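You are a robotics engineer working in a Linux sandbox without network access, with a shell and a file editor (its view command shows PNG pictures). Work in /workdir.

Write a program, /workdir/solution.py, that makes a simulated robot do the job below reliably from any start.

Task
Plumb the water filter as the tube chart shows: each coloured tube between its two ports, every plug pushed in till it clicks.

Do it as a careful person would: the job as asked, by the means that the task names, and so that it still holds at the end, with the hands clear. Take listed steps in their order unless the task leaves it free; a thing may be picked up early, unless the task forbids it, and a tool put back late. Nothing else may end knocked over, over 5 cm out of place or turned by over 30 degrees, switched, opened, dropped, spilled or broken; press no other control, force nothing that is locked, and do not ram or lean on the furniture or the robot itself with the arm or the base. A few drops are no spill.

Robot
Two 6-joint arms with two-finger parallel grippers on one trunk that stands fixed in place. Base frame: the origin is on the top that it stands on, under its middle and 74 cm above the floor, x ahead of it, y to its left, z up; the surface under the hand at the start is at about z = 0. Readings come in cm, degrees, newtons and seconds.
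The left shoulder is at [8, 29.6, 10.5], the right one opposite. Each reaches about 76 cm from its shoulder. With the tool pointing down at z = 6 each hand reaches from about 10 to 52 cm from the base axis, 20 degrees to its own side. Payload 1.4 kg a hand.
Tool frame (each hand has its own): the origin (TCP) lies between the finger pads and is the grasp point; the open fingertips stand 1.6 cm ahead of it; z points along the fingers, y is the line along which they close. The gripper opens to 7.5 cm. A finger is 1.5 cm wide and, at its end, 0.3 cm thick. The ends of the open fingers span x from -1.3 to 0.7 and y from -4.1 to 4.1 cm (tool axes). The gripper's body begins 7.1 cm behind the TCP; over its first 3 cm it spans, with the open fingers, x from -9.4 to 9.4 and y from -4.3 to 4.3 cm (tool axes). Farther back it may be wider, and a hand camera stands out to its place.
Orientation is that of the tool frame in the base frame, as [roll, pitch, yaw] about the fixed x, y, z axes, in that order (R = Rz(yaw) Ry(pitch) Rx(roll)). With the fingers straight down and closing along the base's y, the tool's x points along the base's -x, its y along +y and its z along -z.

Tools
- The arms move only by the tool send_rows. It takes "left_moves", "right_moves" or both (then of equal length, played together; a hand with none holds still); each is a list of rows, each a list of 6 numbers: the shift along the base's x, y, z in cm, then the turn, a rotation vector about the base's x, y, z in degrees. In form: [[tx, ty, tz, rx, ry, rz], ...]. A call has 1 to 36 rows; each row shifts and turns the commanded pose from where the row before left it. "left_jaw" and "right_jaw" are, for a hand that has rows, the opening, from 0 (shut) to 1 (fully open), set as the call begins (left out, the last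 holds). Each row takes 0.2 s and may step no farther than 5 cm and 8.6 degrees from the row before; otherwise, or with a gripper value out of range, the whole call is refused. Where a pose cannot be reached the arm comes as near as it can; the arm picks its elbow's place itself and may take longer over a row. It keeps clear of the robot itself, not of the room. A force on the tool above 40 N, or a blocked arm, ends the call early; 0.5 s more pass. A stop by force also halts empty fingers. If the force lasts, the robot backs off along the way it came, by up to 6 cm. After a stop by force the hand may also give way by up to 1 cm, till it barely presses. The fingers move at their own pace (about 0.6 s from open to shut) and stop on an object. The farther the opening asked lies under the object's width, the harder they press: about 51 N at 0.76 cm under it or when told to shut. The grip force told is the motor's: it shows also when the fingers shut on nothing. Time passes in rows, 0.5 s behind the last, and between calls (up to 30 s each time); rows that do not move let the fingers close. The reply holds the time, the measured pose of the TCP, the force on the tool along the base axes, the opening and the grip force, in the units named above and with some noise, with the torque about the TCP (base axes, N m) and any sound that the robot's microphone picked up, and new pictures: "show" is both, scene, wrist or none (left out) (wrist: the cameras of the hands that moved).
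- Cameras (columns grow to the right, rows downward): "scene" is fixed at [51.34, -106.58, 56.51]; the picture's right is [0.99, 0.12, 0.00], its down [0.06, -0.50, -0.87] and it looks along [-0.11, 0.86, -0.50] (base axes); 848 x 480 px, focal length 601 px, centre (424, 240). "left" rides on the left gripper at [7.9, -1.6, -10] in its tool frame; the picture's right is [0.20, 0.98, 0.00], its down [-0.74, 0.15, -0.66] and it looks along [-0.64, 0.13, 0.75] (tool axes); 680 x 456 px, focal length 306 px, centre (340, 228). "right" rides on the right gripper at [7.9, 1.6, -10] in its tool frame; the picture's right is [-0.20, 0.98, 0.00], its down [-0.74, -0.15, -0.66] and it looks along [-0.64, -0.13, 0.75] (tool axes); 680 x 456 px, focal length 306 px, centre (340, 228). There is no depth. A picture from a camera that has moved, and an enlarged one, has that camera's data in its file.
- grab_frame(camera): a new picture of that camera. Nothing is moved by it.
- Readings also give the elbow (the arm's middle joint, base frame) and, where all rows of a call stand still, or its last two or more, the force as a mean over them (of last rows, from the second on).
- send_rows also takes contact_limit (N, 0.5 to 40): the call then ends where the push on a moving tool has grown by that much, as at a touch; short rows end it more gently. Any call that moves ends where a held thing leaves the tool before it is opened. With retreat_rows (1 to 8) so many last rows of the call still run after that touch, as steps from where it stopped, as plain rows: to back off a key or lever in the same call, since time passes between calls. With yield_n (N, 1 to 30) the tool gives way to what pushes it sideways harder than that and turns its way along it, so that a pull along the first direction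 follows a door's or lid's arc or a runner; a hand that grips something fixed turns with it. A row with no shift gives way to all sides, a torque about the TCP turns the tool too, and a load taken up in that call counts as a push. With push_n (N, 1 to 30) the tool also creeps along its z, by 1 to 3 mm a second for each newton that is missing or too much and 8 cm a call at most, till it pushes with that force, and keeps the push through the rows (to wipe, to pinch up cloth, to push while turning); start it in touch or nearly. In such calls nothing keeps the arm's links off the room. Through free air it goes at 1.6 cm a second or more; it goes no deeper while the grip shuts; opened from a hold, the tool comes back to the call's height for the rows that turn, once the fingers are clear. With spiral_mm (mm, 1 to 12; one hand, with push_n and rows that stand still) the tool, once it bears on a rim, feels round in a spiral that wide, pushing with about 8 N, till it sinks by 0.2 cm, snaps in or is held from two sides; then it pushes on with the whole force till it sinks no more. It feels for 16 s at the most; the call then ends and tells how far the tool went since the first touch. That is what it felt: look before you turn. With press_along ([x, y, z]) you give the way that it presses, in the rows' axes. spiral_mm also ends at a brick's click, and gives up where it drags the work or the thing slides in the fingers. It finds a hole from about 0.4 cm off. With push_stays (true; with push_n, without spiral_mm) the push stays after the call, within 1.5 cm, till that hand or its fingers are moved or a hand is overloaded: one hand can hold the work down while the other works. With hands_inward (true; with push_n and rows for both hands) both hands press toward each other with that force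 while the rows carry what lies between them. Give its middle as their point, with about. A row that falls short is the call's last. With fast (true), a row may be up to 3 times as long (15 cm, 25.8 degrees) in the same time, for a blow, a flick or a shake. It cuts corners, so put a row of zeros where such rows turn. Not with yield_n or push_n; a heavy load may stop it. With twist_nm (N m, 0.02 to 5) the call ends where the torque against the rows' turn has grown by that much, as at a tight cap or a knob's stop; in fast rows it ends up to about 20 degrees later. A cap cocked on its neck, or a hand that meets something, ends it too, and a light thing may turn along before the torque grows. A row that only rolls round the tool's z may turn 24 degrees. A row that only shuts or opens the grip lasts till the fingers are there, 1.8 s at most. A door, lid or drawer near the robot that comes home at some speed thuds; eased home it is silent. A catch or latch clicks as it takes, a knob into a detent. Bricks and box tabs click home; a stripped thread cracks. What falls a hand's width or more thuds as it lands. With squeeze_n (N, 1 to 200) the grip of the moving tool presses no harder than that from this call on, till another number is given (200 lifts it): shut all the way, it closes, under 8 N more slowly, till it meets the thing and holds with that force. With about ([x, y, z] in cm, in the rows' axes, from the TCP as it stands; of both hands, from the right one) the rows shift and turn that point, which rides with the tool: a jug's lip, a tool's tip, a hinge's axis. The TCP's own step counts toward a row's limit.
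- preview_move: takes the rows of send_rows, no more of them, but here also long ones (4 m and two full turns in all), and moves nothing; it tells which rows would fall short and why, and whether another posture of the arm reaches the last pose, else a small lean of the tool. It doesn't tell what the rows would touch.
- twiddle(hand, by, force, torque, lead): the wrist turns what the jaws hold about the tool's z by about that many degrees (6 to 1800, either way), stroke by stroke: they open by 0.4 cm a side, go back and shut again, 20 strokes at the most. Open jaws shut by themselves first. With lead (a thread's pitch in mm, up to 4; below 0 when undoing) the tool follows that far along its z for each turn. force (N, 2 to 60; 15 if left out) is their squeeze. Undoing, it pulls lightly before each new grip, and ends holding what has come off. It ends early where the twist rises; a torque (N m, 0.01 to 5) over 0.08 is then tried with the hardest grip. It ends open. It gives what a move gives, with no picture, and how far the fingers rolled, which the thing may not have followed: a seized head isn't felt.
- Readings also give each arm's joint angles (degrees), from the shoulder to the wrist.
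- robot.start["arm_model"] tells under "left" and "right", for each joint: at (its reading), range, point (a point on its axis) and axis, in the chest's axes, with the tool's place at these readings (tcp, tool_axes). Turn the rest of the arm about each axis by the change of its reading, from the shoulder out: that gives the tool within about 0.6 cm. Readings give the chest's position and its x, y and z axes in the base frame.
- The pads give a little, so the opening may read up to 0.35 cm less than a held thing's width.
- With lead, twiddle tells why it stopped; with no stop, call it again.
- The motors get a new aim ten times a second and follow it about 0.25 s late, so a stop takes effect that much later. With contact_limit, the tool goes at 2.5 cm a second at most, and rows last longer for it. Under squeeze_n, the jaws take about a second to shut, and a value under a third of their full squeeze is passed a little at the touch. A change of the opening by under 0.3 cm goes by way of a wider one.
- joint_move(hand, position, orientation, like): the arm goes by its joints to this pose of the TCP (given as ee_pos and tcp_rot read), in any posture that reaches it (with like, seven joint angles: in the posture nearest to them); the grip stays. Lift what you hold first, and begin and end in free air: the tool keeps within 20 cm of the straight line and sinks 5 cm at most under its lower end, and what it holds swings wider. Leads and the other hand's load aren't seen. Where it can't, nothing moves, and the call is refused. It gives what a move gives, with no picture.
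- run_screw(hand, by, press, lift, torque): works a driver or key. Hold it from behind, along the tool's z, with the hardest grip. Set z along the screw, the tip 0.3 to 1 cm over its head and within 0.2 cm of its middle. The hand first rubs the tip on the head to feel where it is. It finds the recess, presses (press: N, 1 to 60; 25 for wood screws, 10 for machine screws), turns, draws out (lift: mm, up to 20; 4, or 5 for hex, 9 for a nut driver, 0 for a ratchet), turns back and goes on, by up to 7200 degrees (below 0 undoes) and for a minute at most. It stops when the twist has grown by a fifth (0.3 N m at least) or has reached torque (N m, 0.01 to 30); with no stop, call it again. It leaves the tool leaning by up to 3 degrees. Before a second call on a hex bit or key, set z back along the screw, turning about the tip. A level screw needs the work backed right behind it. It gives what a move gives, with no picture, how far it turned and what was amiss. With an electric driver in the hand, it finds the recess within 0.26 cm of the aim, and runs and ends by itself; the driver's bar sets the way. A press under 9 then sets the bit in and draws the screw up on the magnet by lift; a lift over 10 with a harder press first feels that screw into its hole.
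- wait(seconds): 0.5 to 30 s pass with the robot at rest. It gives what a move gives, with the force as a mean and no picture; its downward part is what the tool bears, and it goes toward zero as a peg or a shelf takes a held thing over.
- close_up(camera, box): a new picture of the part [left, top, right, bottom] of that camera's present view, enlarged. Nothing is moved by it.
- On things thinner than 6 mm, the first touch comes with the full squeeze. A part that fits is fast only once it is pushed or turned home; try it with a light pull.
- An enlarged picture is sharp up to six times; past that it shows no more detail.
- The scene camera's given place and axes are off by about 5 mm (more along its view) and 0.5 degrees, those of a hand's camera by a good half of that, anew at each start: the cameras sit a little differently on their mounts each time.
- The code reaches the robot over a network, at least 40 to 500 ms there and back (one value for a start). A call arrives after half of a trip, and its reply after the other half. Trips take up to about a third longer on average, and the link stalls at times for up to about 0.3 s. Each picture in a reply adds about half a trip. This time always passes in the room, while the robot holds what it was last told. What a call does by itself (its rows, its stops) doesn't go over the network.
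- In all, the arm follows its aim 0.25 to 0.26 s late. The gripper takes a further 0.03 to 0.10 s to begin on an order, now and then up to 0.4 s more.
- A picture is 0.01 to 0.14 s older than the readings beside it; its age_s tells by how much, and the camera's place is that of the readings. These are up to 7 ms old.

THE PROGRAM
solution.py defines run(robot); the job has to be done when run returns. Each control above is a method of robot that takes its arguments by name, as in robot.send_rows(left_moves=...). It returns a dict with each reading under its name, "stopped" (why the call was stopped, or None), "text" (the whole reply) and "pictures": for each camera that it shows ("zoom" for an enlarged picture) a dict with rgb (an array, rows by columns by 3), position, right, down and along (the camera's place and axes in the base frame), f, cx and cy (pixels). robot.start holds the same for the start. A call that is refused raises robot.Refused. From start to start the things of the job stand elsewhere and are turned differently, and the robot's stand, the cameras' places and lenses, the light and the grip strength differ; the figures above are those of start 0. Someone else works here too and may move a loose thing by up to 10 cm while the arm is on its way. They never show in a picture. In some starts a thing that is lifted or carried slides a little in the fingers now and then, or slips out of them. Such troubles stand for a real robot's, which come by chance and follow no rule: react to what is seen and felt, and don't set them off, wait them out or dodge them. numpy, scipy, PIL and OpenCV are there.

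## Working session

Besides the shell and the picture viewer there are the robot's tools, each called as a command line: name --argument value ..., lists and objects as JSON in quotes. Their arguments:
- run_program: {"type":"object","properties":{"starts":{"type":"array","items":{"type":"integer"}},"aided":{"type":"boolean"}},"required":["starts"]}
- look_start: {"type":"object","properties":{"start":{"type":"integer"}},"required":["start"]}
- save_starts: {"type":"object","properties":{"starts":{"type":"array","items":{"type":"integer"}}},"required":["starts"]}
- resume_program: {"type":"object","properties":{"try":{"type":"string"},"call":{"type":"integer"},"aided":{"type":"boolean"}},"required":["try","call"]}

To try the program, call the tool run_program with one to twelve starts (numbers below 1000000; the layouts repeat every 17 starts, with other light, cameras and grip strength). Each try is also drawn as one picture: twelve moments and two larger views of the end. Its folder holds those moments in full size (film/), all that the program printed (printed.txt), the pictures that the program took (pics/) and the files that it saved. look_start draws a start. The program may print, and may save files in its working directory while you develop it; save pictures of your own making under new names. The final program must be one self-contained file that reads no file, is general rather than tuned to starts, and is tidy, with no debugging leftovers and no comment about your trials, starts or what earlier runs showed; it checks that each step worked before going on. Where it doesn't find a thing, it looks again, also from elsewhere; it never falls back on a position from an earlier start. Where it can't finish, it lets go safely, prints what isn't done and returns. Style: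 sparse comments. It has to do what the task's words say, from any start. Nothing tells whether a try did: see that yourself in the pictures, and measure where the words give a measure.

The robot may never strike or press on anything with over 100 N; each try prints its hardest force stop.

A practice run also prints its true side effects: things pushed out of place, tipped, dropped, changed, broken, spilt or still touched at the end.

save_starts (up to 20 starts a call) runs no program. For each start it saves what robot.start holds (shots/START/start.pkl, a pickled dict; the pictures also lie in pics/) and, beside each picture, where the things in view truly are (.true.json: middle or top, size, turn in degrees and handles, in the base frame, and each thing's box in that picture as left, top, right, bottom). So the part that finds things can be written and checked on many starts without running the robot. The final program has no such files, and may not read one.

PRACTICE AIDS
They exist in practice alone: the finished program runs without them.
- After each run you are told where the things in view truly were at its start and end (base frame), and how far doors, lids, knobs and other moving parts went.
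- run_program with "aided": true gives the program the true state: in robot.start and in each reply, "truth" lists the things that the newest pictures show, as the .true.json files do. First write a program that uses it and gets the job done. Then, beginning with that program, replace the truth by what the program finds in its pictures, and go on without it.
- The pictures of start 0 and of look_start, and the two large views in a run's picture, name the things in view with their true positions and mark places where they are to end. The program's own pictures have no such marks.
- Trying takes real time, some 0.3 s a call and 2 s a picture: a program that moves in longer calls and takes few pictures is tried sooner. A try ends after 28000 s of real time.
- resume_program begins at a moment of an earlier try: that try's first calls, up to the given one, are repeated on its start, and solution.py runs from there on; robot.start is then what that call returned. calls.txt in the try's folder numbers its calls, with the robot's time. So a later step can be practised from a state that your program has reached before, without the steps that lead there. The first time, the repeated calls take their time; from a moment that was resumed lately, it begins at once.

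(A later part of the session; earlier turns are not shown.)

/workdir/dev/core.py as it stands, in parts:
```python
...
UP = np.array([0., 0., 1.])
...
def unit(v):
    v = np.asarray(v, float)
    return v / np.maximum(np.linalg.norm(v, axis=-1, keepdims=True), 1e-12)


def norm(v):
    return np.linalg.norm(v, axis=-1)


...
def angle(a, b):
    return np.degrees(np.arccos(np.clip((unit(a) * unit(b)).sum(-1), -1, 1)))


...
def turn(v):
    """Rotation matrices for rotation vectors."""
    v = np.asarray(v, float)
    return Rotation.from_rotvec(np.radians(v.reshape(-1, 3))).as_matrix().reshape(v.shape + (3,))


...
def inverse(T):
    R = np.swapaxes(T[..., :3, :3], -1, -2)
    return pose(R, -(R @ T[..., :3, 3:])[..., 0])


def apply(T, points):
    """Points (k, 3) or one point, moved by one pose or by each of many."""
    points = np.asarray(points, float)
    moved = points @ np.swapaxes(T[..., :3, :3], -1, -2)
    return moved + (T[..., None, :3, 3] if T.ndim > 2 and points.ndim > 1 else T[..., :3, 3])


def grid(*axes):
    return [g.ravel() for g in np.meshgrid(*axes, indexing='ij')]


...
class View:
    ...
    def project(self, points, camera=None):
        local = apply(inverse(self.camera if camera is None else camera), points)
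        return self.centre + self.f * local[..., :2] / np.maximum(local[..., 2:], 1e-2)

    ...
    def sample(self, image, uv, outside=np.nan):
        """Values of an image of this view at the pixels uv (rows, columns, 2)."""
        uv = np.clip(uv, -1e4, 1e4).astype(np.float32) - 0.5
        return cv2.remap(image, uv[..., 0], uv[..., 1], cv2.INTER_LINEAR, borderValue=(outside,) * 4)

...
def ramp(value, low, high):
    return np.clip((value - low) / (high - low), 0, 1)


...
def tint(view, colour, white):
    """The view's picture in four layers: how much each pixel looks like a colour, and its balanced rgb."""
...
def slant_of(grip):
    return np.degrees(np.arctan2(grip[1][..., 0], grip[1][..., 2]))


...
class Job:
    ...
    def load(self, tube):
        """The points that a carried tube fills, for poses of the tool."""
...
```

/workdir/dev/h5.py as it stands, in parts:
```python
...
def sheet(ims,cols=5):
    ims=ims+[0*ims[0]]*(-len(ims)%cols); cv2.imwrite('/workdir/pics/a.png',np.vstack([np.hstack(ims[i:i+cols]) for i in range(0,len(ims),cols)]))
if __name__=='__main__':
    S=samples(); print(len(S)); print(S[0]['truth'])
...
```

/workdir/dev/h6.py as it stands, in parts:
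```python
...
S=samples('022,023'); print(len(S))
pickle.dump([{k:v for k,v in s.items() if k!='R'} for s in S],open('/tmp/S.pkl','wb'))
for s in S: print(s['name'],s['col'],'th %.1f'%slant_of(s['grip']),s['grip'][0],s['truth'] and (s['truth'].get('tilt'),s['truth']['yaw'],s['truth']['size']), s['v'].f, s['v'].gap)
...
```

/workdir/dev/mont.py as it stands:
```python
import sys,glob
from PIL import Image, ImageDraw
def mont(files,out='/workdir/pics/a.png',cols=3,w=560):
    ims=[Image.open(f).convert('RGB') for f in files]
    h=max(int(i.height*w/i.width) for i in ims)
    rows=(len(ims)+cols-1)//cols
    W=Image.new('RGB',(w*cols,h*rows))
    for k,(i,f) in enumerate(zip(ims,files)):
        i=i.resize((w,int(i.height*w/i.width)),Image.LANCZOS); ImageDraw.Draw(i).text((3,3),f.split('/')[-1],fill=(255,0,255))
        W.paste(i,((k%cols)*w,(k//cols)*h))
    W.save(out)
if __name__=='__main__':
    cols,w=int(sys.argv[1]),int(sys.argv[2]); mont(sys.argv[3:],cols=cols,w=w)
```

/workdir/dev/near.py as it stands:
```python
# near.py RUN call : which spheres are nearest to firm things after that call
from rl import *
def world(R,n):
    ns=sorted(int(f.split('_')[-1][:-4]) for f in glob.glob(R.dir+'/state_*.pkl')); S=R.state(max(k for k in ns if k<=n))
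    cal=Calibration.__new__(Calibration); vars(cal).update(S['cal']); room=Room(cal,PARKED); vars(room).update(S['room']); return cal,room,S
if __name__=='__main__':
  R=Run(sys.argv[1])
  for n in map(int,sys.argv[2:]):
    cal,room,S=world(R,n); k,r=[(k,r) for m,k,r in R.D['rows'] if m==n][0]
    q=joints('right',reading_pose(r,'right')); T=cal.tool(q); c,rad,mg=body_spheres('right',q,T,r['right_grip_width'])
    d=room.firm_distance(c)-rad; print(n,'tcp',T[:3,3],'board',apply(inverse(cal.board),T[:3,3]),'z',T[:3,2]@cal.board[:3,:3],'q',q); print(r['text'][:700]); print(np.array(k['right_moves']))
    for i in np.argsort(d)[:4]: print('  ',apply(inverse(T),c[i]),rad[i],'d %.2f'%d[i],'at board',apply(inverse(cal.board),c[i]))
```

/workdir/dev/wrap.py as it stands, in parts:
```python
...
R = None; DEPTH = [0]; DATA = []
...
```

```bash
cd /workdir; python3 dev/mont.py 6 260 $(ls runs/003*/pics/*zoom*.png runs/004*/pics/*zoom*.png runs/005*/pics/*zoom*.png runs/009*/pics/*zoom*.png runs/010*/pics/*zoom*.png runs/011*/pics/*zoom*.png); ls runs/003*/pics/*zoom*.png runs/004*/pics/*zoom*.png runs/005*/pics/*zoom*.png runs/009*/pics/*zoom*.png runs/010*/pics/*zoom*.png runs/011*/pics/*zoom*.png | sed 's/runs.//; s/_start.*pics//' | tr '\n' ' '
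```

```text
003/001_zoom.png 003/002_zoom.png 003/005_zoom.png 004/004_zoom.png 004/005_zoom.png 004/008_zoom.png 004/011_zoom.png 004/014_zoom.png 004/019_zoom.png 005/005_zoom.png 005/008_zoom.png 005/010_zoom.png 005/013_zoom.png 005/015_zoom.png 005/017_zoom.png 005/020_zoom.png 005/022_zoom.png 005/024_zoom.png 009/031_zoom.png 009/041_zoom.png 010/056_zoom.png 010/060_zoom.png 010/062_zoom.png 010/071_zoom.png 010/072_zoom.png 010/073_zoom.png 011/075_zoom.png 011/076_zoom.png 011/094_zoom.png 011/095_zoom.png 
```

View /workdir/pics/a.png

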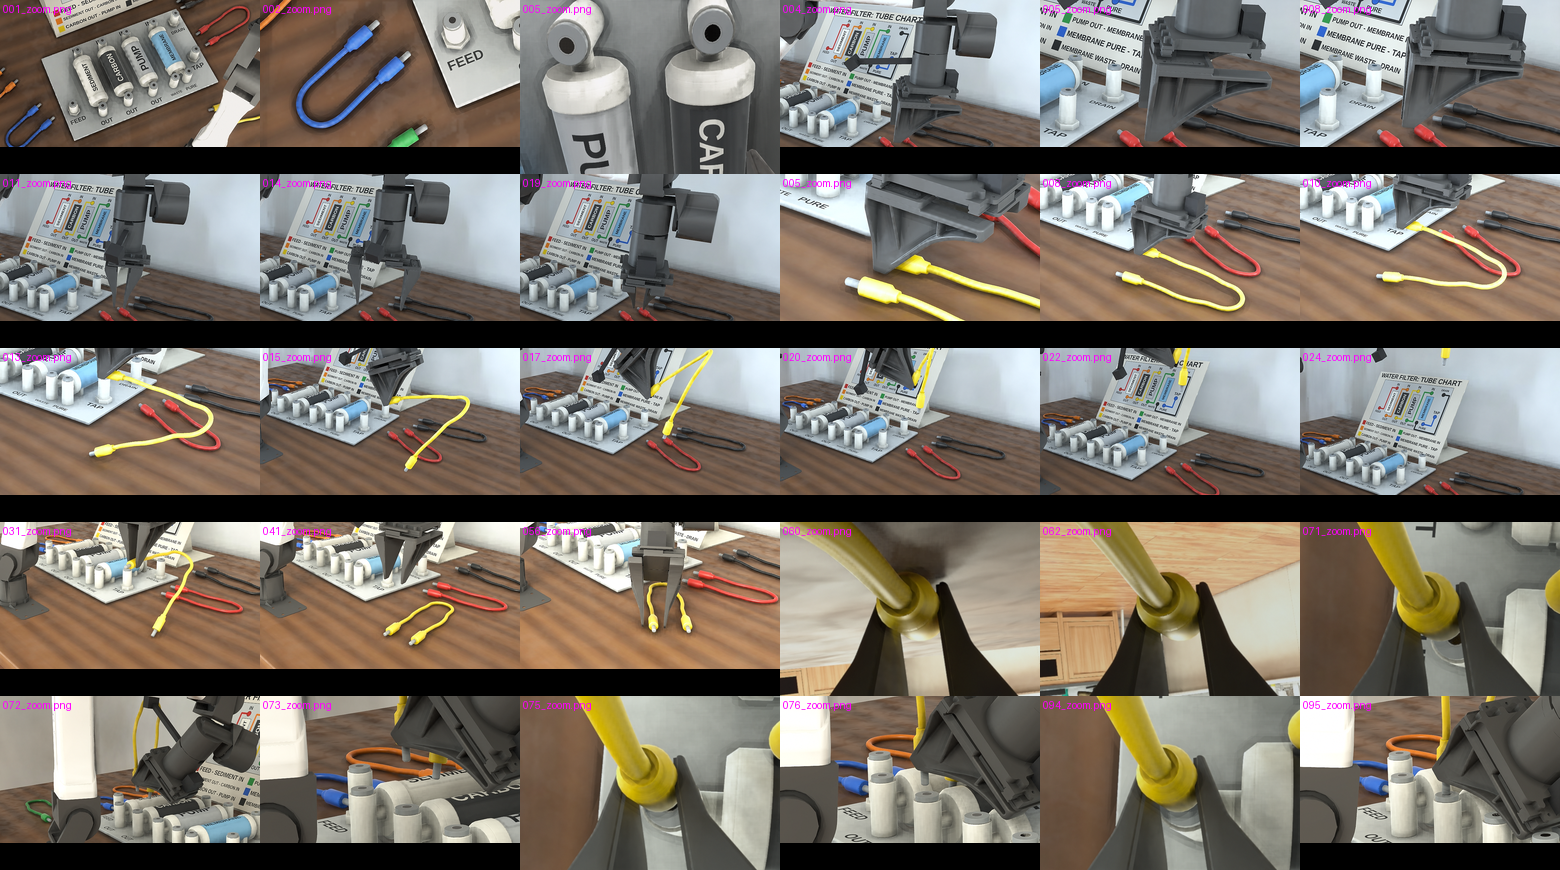

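```bash
cd /workdir; python3 - <<'E'
import cv2,numpy as np,glob,json
a=cv2.imread(glob.glob('runs/003*/pics/002_zoom.png')[0]); b=cv2.imread(glob.glob('runs/005*/pics/005_zoom.png')[0]); c=cv2.imread(glob.glob('runs/010*/pics/060_zoom.png')[0])
print(a.shape,b.shape,c.shape)
for f in (glob.glob('runs/003*/pics/002_zoom.json')+glob.glob('runs/005*/pics/005_zoom.json')): print(open(f).read()[:500])
H,W=a.shape[:2]; A=a[int(.1*H):int(.55*H),int(.3*W):int(.62*W)]
H,W=b.shape[:2]; B=b[int(.5*H):int(.95*H),int(.22*W):int(.62*W)]
H,W=c.shape[:2]; C=c[int(.2*H):int(.75*H),int(.3*W):int(.75*W)]
ims=[cv2.resize(x,(int(x.shape[1]*420/x.shape[0]),420),interpolation=cv2.INTER_CUBIC) for x in (A,B,C)]
cv2.imwrite('pics/a.png',np.hstack(ims))
E
```

```text
(480, 848, 3) (480, 848, 3) (456, 680, 3)
{"position": [-9.5, -1.66, 113.14], "right": [-0.4206, -0.9073, 0.0], "down": [-0.8171, 0.3788, -0.4345], "along": [0.3942, -0.1827, -0.9007], "f": 3516.8, "cx": 925.3, "cy": -186.7, "age_s": 0.113}
{"position": [-33.75, -97.14, 39.65], "right": [0.6962, -0.7179, 0.0], "down": [-0.2259, -0.2191, -0.9492], "along": [0.6814, 0.6608, -0.3147], "f": 3159.1, "cx": 71.9, "cy": -287.0, "age_s": 0.082}
```

View /workdir/pics/a.png

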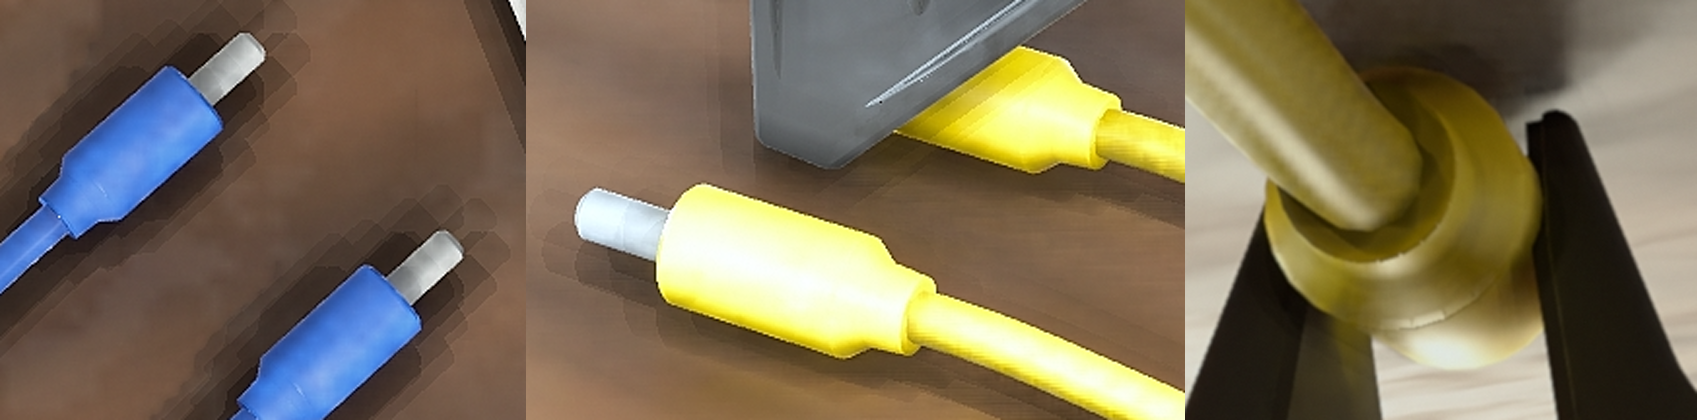

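```bash
cd /workdir/dev; cat > h7.py <<'E'
from h5 import *
S=pickle.load(open('/tmp/S.pkl','rb'))
def crop(s,size=380,half=1.35):
    v=s['v']; c=v.project(apply(s['tool'],s['grip'][0]-.5*s['grip'][1])); k=size/2/(half*v.f/13)
    M=np.array([[k,0,size/2-k*c[0]],[0,k,size/2-k*c[1]]]); return M,k
def edges(rgb,sig=1.5):
    L=np.log(cv2.GaussianBlur(rgb.astype(np.float32),(0,0),sig)+25)
    gx,gy=cv2.Sobel(L,-1,1,0)/8,cv2.Sobel(L,-1,0,1)/8
    return np.sqrt((gx**2+gy**2).sum(2))
if __name__=='__main__':
  ims=[]
  for s in S:
    if s['name'] in '023_2_43 023_2_155 023_5_333 023_13_112 023_5_295 023_0_194 023_9_58 023_6_87'.split():
        M,k=crop(s); e=edges(s['v'].rgb); e=cv2.cvtColor(np.uint8(255*e/(e+.02)),cv2.COLOR_GRAY2BGR)
        e=cv2.warpAffine(e,M,(380,380)); cv2.putText(e,s['name'],(2,14),0,.45,(0,255,255)); ims.append(e)
  sheet(ims,4)
E
python3 h7.py
```

```text
(no output)
```

View /workdir/pics/a.png

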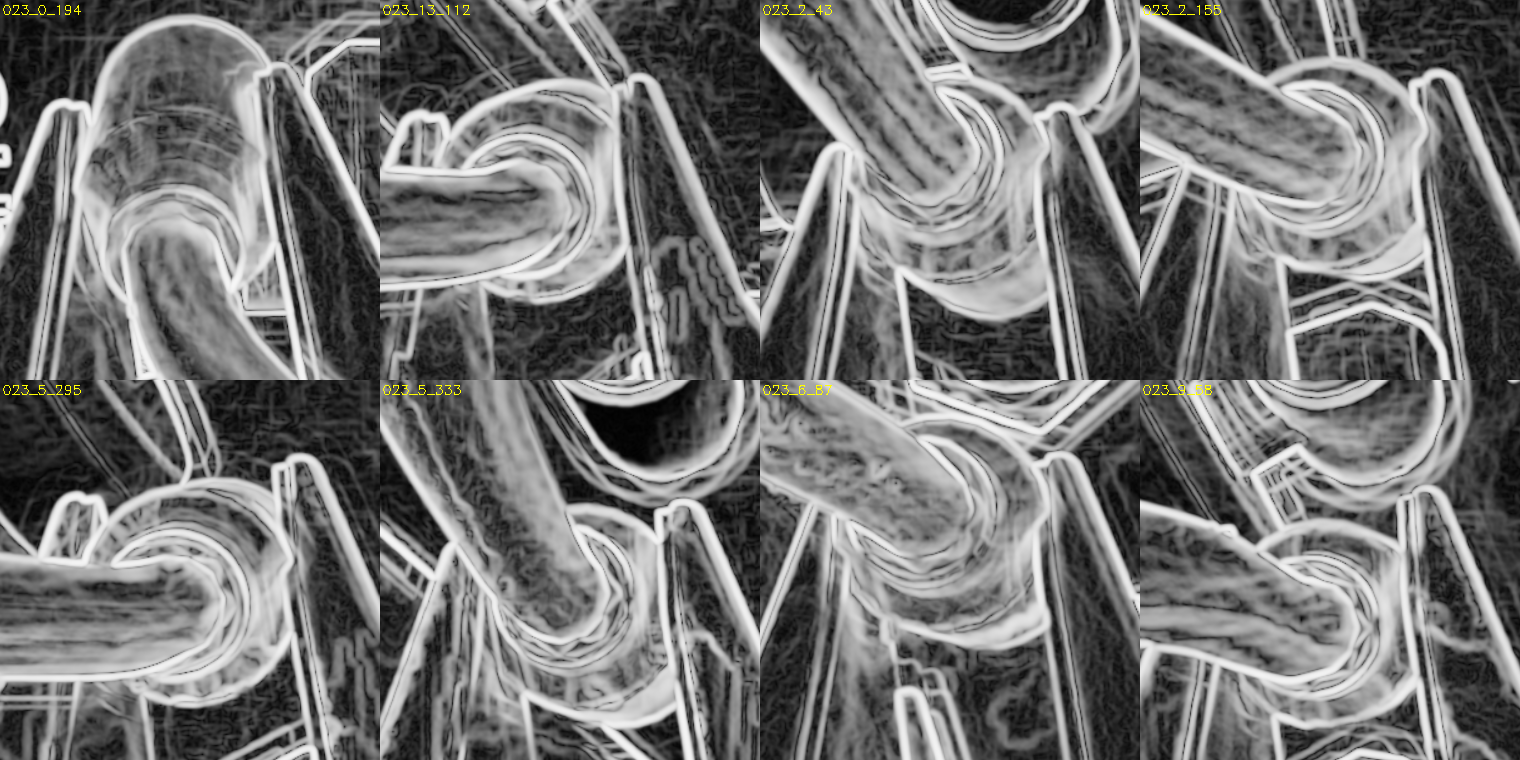

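```bash
cd /workdir/dev; cat > h8.py <<'E'
from h7 import *
import time
SH=dict(ro=.47,ri=.41,zc=-1.0,r=.72,zf=1.12,zn=-1.95,wi=.7,wo=1.,wc=.4,wp=1.0,eps=.008,cut=.85)
def edge_field(view,layers,sig=1.2):
    k=view.f/1480
    L=np.log(cv2.GaussianBlur(view.rgb.astype(np.float32),(0,0),sig*k)+25)
    g=(cv2.Sobel(L,-1,1,0)+1j*cv2.Sobel(L,-1,0,1))/8*k
    e=(abs(g)**2).sum(2); W=(g*g).sum(2)/(cv2.GaussianBlur(e,(0,0),3*k)+.3*e+SH['eps']**2)
    like=cv2.GaussianBlur(np.nan_to_num(layers[...,0]),(0,0),1.5*k)
    return np.dstack([W.real,W.imag,cv2.Sobel(like,-1,1,0)*k,cv2.Sobel(like,-1,0,1)*k]).astype(np.float32)
def outline(view,middle,axis,side,P=SH):
    eye=view.camera[:3,3]; n=36
    along,radius=np.repeat([[P['zn'],P['zn'],P['zc'],P['zf']],[P['ri'],P['ro'],P['r'],P['r']]],n,1)
    phi=np.radians(np.arange(4*n)*360./n)[:,None]
    across=unit(np.cross(axis,side))[:,None]
    out=np.cos(phi)*across+np.sin(phi)*np.cross(axis[:,None],across)
    pts=middle[:,None]+along[:,None]*axis[:,None]+radius[:,None]*out
    facing=(unit(eye-pts)*out).sum(-1); uv=view.project(pts)
    tang=unit(view.project(pts+.01*np.cross(axis[:,None],out))-uv); nrm=np.stack([tang[...,1],-tang[...,0]],-1)
    nrm*=np.sign((nrm*(view.project(pts+.01*out)-uv)).sum(-1,keepdims=True))
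    a,b,c,d=np.split(facing,4,1)
    rim=np.c_[0*a,0*b,ramp(c,.015,-.015),ramp(d,-.015,.015)]
    w=rim+np.c_[P['wi']+0*a,P['wo']+0*b,P['wc']*ramp(c,.02,.06),0*d]
    free=(abs(np.sin(phi[:,0]))*radius<P['cut']*P['r'])
    K=np.stack([w*(nrm[...,0]**2-nrm[...,1]**2),w*2*nrm[...,0]*nrm[...,1],-P['wp']*rim*nrm[...,0],-P['wp']*rim*nrm[...,1]],-1)*free[:,None]
    return uv,K/n
def held(s,F=None,P=SH,start=None):
    view,tool,grip=s['v'],s['tool'],s['grip']; R=tool[:3,:3]
    F=edge_field(view,tint(view,s['col'],s['white'])) if F is None else F
    across=np.cross([0,1,0],grip[1]); best=np.zeros(4) if start is None else start
    def placed(v): 
        axis=turn(v[:,2:3]*[0,1,0]+v[:,3:]*across)@grip[1]
        return grip[0]+v[:,:1]*across+v[:,1:2]*[0,1,0]+1.2*(axis-grip[1]),axis
    px=np.array([view.project(apply(tool,grip[0]-1.2*grip[1]+d))-view.project(apply(tool,grip[0]-1.2*grip[1])) for d in (.1*across,[0,.1,0])])*10
    for step,counts in ((1,(15,9,12,2)),(.35,(3,3,4,4)))[start is not None:]:
        G=cv2.GaussianBlur(F,(0,0),2*step*view.f/1480)
        shift=np.stack(grid(*[.035*step*np.arange(-c,c+1) for c in counts[:2]]),1); tilt=np.stack(grid(*[1.6*step*np.arange(-c,c+1) for c in counts[2:]]),1)
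        m,a=placed(best+np.c_[0*tilt,tilt]); uv,K=outline(view,apply(tool,m),a@R.T,R[:,1],P)
        sc=np.array([np.einsum('spk,pk->s',view.sample(G,u+(shift@px)[:,None],0),k) for u,k in zip(uv,K)])
        v=best+np.concatenate(np.broadcast_arrays(shift[None],tilt[:,None]),-1)
        sc=sc-.02*((v/[.25,.15,8,2])**2).sum(-1)
        i=np.unravel_index(sc.argmax(),sc.shape); best=v[i]
    m,a=placed(best[None]); return (m[0],a[0]),sc[i],best
def show(s,g,size=300,P=SH):
    M,k=crop(s,size); im=cv2.warpAffine(s['v'].rgb[...,::-1].copy(),M,(size,size),flags=cv2.INTER_CUBIC)
    uv,K=outline(s['v'],apply(s['tool'],g[0][None]),(s['tool'][:3,:3]@g[1])[None],s['tool'][:3,1],P)
    for p,w in zip(uv[0],norm(K[0])):
        if w>1e-3: cv2.circle(im,tuple(np.int32(np.round(p*k+M[:,2]-.5))),1,(255,255,0),-1)
    cv2.putText(im,'%s t%s %.0f>%.0f'%(s['name'],s['truth'] and s['truth'].get('tilt'),slant_of(s['grip']),slant_of(g)),(2,14),0,.45,(255,255,255)); return im
if __name__=='__main__':
    cv2.setNumThreads(1); ims=[]; t=time.time(); res=[]
    for s in S:
        g,sc,b=held(s); res.append(b); ax=s['tool'][:3,:3]@g[1]
        print(s['name'],s['col'][:3],'th %.0f'%slant_of(s['grip']),b,'sc %.2f'%sc,'tilt %.1f true %s'%(angle(ax,-UP),s['truth']['tilt'])); ims.append(show(s,g))
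    print((time.time()-t)/len(S)); pickle.dump(res,open('/tmp/res.pkl','wb')); sheet(ims[7:27],5)
E
python3 h8.py
```

```text
022_2_42 red th -45 [-0.13  0.13  0.   -0.56] sc 1.36 tilt 1.2 true 2
022_2_96 red th -45 [-0.01  0.05  2.64  0.  ] sc 1.14 tilt 1.4 true 2
022_2_117 red th -35 [ 0.05  0.07 -2.24  0.96] sc 1.15 tilt 2.2 true 2
022_2_172 ora th -45 [-0.02  0.03  2.16  2.24] sc 1.20 tilt 2.2 true 2
022_2_208 ora th -35 [ 0.15  0.05 -5.28  2.24] sc 1.40 tilt 7.2 true 7
022_5_55 red th -45 [-0.05  0.12 -1.12  0.56] sc 1.33 tilt 1.8 true 2
022_5_98 red th -25 [ 0.27  0.07 -2.08 -0.56] sc 1.38 tilt 1.9 true 2
023_0_59 red th -45 [-0.32 -0.02 -0.56  0.  ] sc 1.28 tilt 1.4 true 2
023_0_100 red th -25 [ 0.28 -0.05 -3.68  0.  ] sc 1.35 tilt 3.6 true 4
023_0_137 ora th -45 [-0.43  0.01  0.96 -1.12] sc 1.00 tilt 2.3 true 3
023_0_194 ora th -15 [ 0.11 -0.05  0.56  0.  ] sc 1.34 tilt 0.2 true 1
023_0_230 yel th -45 [-0.14  0.01 -0.08 -0.56] sc 1.44 tilt 0.7 true 1
023_13_87 red th -45 [ 0.11 -0.16 -1.04  0.56] sc 1.15 tilt 1.5 true 1
023_13_112 red th -30 [ 0.07 -0.2  -1.04  1.12] sc 1.38 tilt 1.9 true 2
023_13_166 red th -30 [ 0.06 -0.21  0.    2.24] sc 1.31 tilt 2.1 true 1
023_13_219 ora th -45 [ 0.08 -0.18 -1.04 -0.64] sc 1.16 tilt 1.8 true 2
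023_2_43 red th -45 [0.   0.07 2.64 1.6 ] sc 1.32 tilt 2.7 true 2
023_2_64 red th -35 [ 0.13  0.07 -1.52  1.12] sc 1.15 tilt 1.9 true 3
023_2_125 ora th -45 [-0.08  0.05  1.6   2.72] sc 1.30 tilt 2.9 true 2
023_2_155 ora th -30 [ 0.26  0.08 -8.96  1.68] sc 1.43 tilt 9.7 true 11
023_2_209 ora th -35 [-0.14  0.06 -1.12  1.6 ] sc 1.32 tilt 2.7 true 1
023_2_242 yel th -45 [-0.07  0.06  3.2   0.56] sc 1.21 tilt 2.9 true 1
023_2_274 yel th -40 [-0.01  0.07  1.6   1.04] sc 1.34 tilt 2.0 true 0
023_2_322 gre th -45 [-0.08  0.12  5.84  1.04] sc 0.88 tilt 5.5 true 1
023_5_54 red th -45 [-0.2   0.01  3.2   1.12] sc 1.03 tilt 2.7 true 1
023_5_75 red th -45 [-0.01  0.16 18.72 -3.84] sc 0.99 tilt 18.1 true 2
023_5_147 ora th -45 [-0.16  0.04  2.64  1.6 ] sc 1.15 tilt 3.0 true 1
023_5_170 ora th -30 [  0.3    0.06 -12.24   2.16] sc 1.15 tilt 13.0 true 15
023_5_221 ora th -30 [-0.14  0.09 -1.6  -1.12] sc 1.38 tilt 2.2 true 2
023_5_256 yel th -45 [-0.34  0.09 -0.56 -0.56] sc 1.38 tilt 1.0 true 1
023_5_295 yel th -30 [-0.08  0.01 -2.64  2.24] sc 1.23 tilt 3.9 true 4
023_5_333 gre th -44 [-0.42  0.14  1.52  0.  ] sc 1.21 tilt 1.1 true 1
023_6_63 red th -45 [ 0.06  0.07  3.2  -0.64] sc 1.07 tilt 3.4 true 2
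023_6_87 red th -35 [ 0.39  0.09 -9.52 -1.12] sc 1.06 tilt 9.3 true 7
023_6_123 ora th -45 [ 0.08  0.05 -3.2  -0.56] sc 1.17 tilt 3.5 true 1
023_9_58 red th -44 [-0.5  -0.05  9.04  1.6 ] sc 1.28 tilt 8.3 true 7
023_9_125 red th -45 [-0.14 -0.05  3.2   2.16] sc 1.22 tilt 3.5 true 0
023_9_179 ora th -45 [-0.21 -0.02  0.   -0.56] sc 1.46 tilt 1.3 true 1
1.0012502231095965
```

View /workdir/pics/a.png

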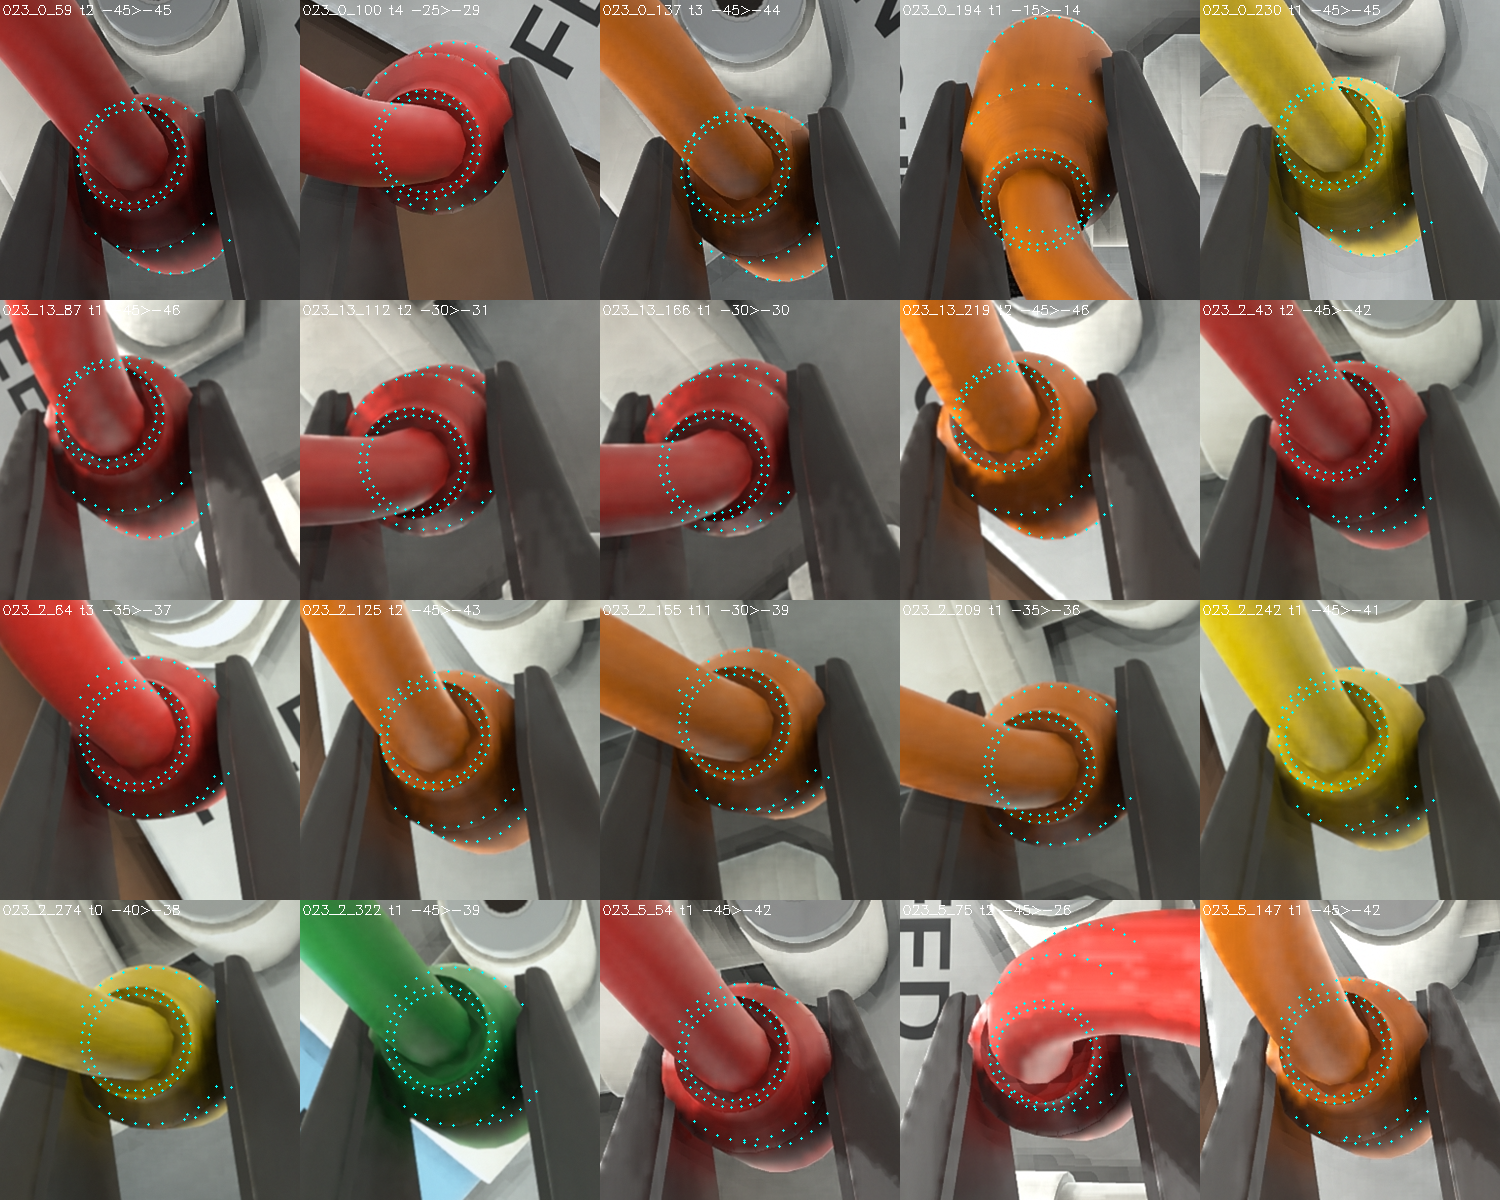

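```bash
cd /workdir/dev; cat > h9.py <<'E'
from h8 import *
import h8
cv2.setNumThreads(1)
Fs=[edge_field(s['v'],tint(s['v'],s['col'],s['white'])) for s in S]
res=pickle.load(open('/tmp/res.pkl','rb'))
ok=[i for i,s in enumerate(S) if s['name']!='023_5_75']
P=dict(SH,wp=0.)
from scipy.optimize import minimize
G=[cv2.GaussianBlur(F,(0,0),1.2) for F in Fs]
def score(i,v,P):
    s=S[i]; grip=s['grip']; R=s['tool'][:3,:3]; across=np.cross([0,1,0],grip[1]); v=np.atleast_2d(v)
    axis=turn(v[:,2:3]*[0,1,0]+v[:,3:4]*across)@grip[1]
    m=grip[0]+v[:,:1]*across+v[:,1:2]*[0,1,0]+1.2*(axis-grip[1]); eye=apply(inverse(s['tool']),s['v'].camera[:3,3]); m=m+v[:,4:]*unit(grip[0]-1.2*grip[1]-eye)
    uv,K=outline(s['v'],apply(s['tool'],m),axis@R.T,R[:,1],P)
    return (s['v'].sample(G[i],uv,0)*K).sum((1,2))
def refine(i,v,P,sp=np.array([.03,.03,2.,1.5,.25])):
    rng=np.random.default_rng(0); C=np.diag(sp**2)
    for _ in range(7):
        x=rng.multivariate_normal(v,C,300); sc=score(i,x,P); e=x[np.argsort(-sc)[:20]]; v=e.mean(0); C=.1*C+1.3*np.cov(e.T)
    return v
V={i:refine(i,np.r_[res[i],0],P) for i in ok}
for it in range(3):
    keys=['ro','ri','zc','r','zf']
    f=lambda x:-np.mean([score(i,V[i],dict(P,**dict(zip(keys,x))))[0] for i in ok])
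    r=minimize(f,[P[k] for k in keys],method='Powell',options=dict(maxfev=120,direc=np.diag([.01,.01,.05,.01,.05]),xtol=.05)); P.update(zip(keys,r.x)); print(np.round(r.x,3).tolist(),r.fun)
    V={i:refine(i,V[i],P) for i in ok}
for i in ok:
    s=S[i]; v=V[i]; across=np.cross([0,1,0],s['grip'][1]); ax=s['tool'][:3,:3]@turn(v[2]*np.array([0,1,0])+v[3]*across)@s['grip'][1]
    print(s['name'],v,'%.1f %s'%(angle(ax,-UP),s['truth']['tilt']),'along truth %.2f'%(apply(s['tool'],s['grip'][0])[2]-.35-s['truth']['centre'][2]))
E
python3 h9.py
```

```text
[0.469, 0.408, -1.004, 0.727, 1.079] -1.0840556434955428
[0.469, 0.408, -1.029, 0.728, 1.073] -1.1010842982180697
[0.468, 0.407, -1.06, 0.728, 1.075] -1.1116171203970588
022_2_42 [-0.11  0.11  1.49  1.18  0.19] 1.2 2 along truth 0.40
022_2_96 [-0.02  0.01  1.38  1.86 -0.31] 1.7 2 along truth -0.20
022_2_117 [ 0.06  0.08 -1.67  0.14 -0.25] 1.4 2 along truth 0.09
022_2_172 [-0.03  0.03  1.72  2.25 -0.2 ] 2.0 2 along truth 0.04
022_2_208 [ 0.16  0.04 -4.83  2.37 -0.14] 6.8 7 along truth 0.09
022_5_55 [-0.    0.07  2.09  3.78  0.08] 3.9 2 along truth 0.32
022_5_98 [ 0.24  0.05 -2.9  -0.56 -0.62] 2.7 2 along truth -0.02
023_0_59 [-0.32 -0.02 -0.76  0.08  0.07] 1.5 2 along truth 0.55
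023_0_100 [ 0.28 -0.06 -4.    0.41 -0.34] 3.9 4 along truth 0.18
023_0_137 [-0.46  0.05 -0.77 -1.56  0.76] 2.8 3 along truth 1.12
023_0_194 [ 0.09 -0.04  0.62 -0.18 -0.17] 0.1 1 along truth 0.14
023_0_230 [-0.12 -0.03  2.91  2.47  0.41] 3.6 1 along truth 0.63
023_13_87 [ 0.09 -0.2   2.71  3.23 -0.06] 3.6 1 along truth 0.21
023_13_112 [ 0.06 -0.19 -1.3   0.11 -0.2 ] 1.4 2 along truth -0.03
023_13_166 [ 0.06 -0.18  0.3   0.08 -0.2 ] 0.1 1 along truth 0.02
023_13_219 [ 0.09 -0.19 -0.68 -0.4  -0.35] 1.4 2 along truth -0.09
023_2_43 [-0.    0.05  2.28  3.08 -0.11] 3.3 2 along truth 0.03
023_2_64 [ 0.12  0.06 -1.99  2.47 -0.2 ] 3.1 3 along truth 0.09
023_2_125 [-0.08  0.04  1.97  2.99 -0.05] 3.2 2 along truth 0.21
023_2_155 [ 0.25  0.06 -9.05  2.96 -0.1 ] 10.2 11 along truth 0.02
023_2_209 [-0.13  0.07 -0.6   0.73 -0.2 ] 1.7 1 along truth -0.06
023_2_242 [-0.07  0.02  2.64  2.91 -0.24] 3.3 1 along truth 0.05
023_2_274 [-0.02  0.06  1.27  1.71 -0.17] 2.3 0 along truth 0.07
023_2_322 [-0.03  0.03  2.16  2.91 -0.24] 3.0 1 along truth 0.05
023_5_54 [-0.23 -0.01  1.57  1.6  -0.63] 1.7 1 along truth -0.27
023_5_147 [-0.16  0.02  2.22  1.92 -0.31] 2.9 1 along truth -0.03
023_5_170 [  0.3    0.05 -12.     2.51  -0.23] 12.9 15 along truth 0.04
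023_5_221 [-0.14  0.04 -1.75  2.28 -0.24] 3.2 2 along truth 0.08
023_5_256 [-0.3   0.05  1.63  2.67 -0.1 ] 2.9 1 along truth 0.19
023_5_295 [-0.11  0.01 -4.    0.93 -0.55] 4.6 4 along truth -0.15
023_5_333 [-0.4   0.12  0.45 -1.12  0.16] 1.1 1 along truth 0.47
023_6_63 [ 0.04  0.01  1.43  2.78 -0.36] 2.6 2 along truth -0.05
023_6_87 [ 0.35  0.04 -5.89  0.96 -0.36] 5.7 7 along truth 0.22
023_6_123 [ 0.    0.06 -0.42 -0.06 -0.36] 0.7 1 along truth -0.08
023_9_58 [-0.51 -0.04  8.36  1.13 -0.13] 7.6 7 along truth 0.17
023_9_125 [-0.14 -0.05  3.09  2.22 -0.01] 3.4 0 along truth 0.17
023_9_179 [-0.19 -0.05  1.47  1.29 -0.08] 1.1 1 along truth 0.18
```

```bash
cd /workdir/dev; cat > h10.py <<'E'
from h8 import *
from scipy.optimize import minimize
cv2.setNumThreads(1)
res=pickle.load(open('/tmp/res.pkl','rb'))
ok=[i for i,s in enumerate(S) if s['name']!='023_5_75']
def field(view,sig=1.2,hp=4,chroma=1.,eps=.008,loc=3):
    k=view.f/1480
    L=np.log(view.rgb.astype(np.float32)+25); m=L.mean(2,keepdims=True); L=m+chroma*(L-m)
    L=cv2.GaussianBlur(L,(0,0),sig*k)-(cv2.GaussianBlur(L,(0,0),hp*k) if hp else 0)
    g=(cv2.Sobel(L,-1,1,0)+1j*cv2.Sobel(L,-1,0,1))/8*k
    e=(abs(g)**2).sum(2); W=(g*g).sum(2)/(cv2.GaussianBlur(e,(0,0),loc*k)+.3*e+eps**2)
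    return cv2.GaussianBlur(np.dstack([W.real,W.imag,0*e,0*e]).astype(np.float32),(0,0),1.2)
AT={i:apply(s['tool'],s['grip'][0])[2]-.35-s['truth']['centre'][2] for i,s in enumerate(S)}
def placed(i,v):
    s=S[i]; grip=s['grip']; across=np.cross([0,1,0],grip[1]); v=np.atleast_2d(v)
    axis=turn(v[:,2:3]*[0,1,0]+v[:,3:4]*across)@grip[1]
    m=grip[0]+v[:,:1]*across+v[:,1:2]*[0,1,0]+1.2*(axis-grip[1]); eye=apply(inverse(s['tool']),s['v'].camera[:3,3]); return m+v[:,4:]*unit(grip[0]-1.2*grip[1]-eye),axis
def score(i,v,P,G):
    s=S[i]; R=s['tool'][:3,:3]; m,axis=placed(i,v)
    uv,K=outline(s['v'],apply(s['tool'],m),axis@R.T,R[:,1],P)
    return (s['v'].sample(G,uv,0)*K).sum((1,2))
def refine(i,v,P,G,sp=np.array([.03,.03,2.5,2,1e-4])):
    rng=np.random.default_rng(0); C=np.diag(sp**2)
    for it in range(6):
        x=rng.multivariate_normal(v,C,700 if it==0 else 200); sc=score(i,x,P,G)-.005*x[:,3]**2; e=x[np.argsort(-sc)[:15]]; v=e.mean(0); C=.05*C+1.3*np.cov(e.T)
    return v
def tilt(i,v): return angle(S[i]['tool'][:3,:3]@placed(i,v)[1][0],-UP)
first=[i for i in ok if slant_of(S[i]['grip'])<-44 and S[i]['truth']['tilt']<3]
if __name__=='__main__':
  for kw in (dict(hp=0),dict(),dict(chroma=2.5),dict(chroma=4,eps=.015),dict(hp=2.5,chroma=2.5,eps=.006),dict(hp=0,chroma=4,eps=.015)):
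    G={i:field(S[i]['v'],**kw) for i in ok}; P=dict(SH,wp=0.,ro=.478,ri=.416,r=.742,zc=-1.06,zf=1.1)
    V={i:refine(i,np.r_[res[i][:2],0 if i in first else res[i][2],0,AT[i]],P,G[i]) for i in ok}
    e=np.array([tilt(i,V[i])-S[i]['truth']['tilt'] for i in ok]); F=np.array([V[i][2:4] for i in first])
    keys=['ro','ri','zc','r','zf']
    f=lambda x:-np.mean([score(i,V[i],dict(P,**dict(zip(keys,x))),G[i])[0] for i in ok])
    r=minimize(f,[P[k] for k in keys],method='Powell',options=dict(maxfev=80,direc=np.diag([.01,.01,.05,.01,.05]),xtol=.05))
    print(kw,'rms %.2f max %.1f'%(np.sqrt((e**2).mean()),abs(e).max()),F.mean(0),F.std(0),np.round(r.x,3).tolist(),'%.2f'%r.fun)
E
python3 h10.py
```

```text
{'hp': 0} rms 1.11 max 2.7 [0.68 0.8 ] [1.38 1.36] [0.479, 0.416, -1.065, 0.746, 1.069] -1.09
{} rms 0.47 max 0.9 [-0.54 -0.26] [0.61 0.31] [0.479, 0.42, -1.171, 0.744, 1.089] -1.22
{'chroma': 2.5} rms 0.47 max 0.9 [-0.52 -0.28] [0.59 0.35] [0.48, 0.419, -1.184, 0.746, 1.081] -1.30
{'chroma': 4, 'eps': 0.015} rms 0.45 max 0.9 [-0.51 -0.29] [0.56 0.34] [0.48, 0.419, -1.187, 0.746, 1.088] -1.32
{'hp': 2.5, 'chroma': 2.5, 'eps': 0.006} rms 0.51 max 1.3 [-0.52 -0.29] [0.58 0.34] [0.48, 0.418, -1.192, 0.746, 1.088] -1.24
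{'hp': 0, 'chroma': 4, 'eps': 0.015} rms 0.74 max 2.1 [0.33 0.56] [1.13 1.11] [0.48, 0.416, -1.122, 0.745, 1.094] -1.25
```

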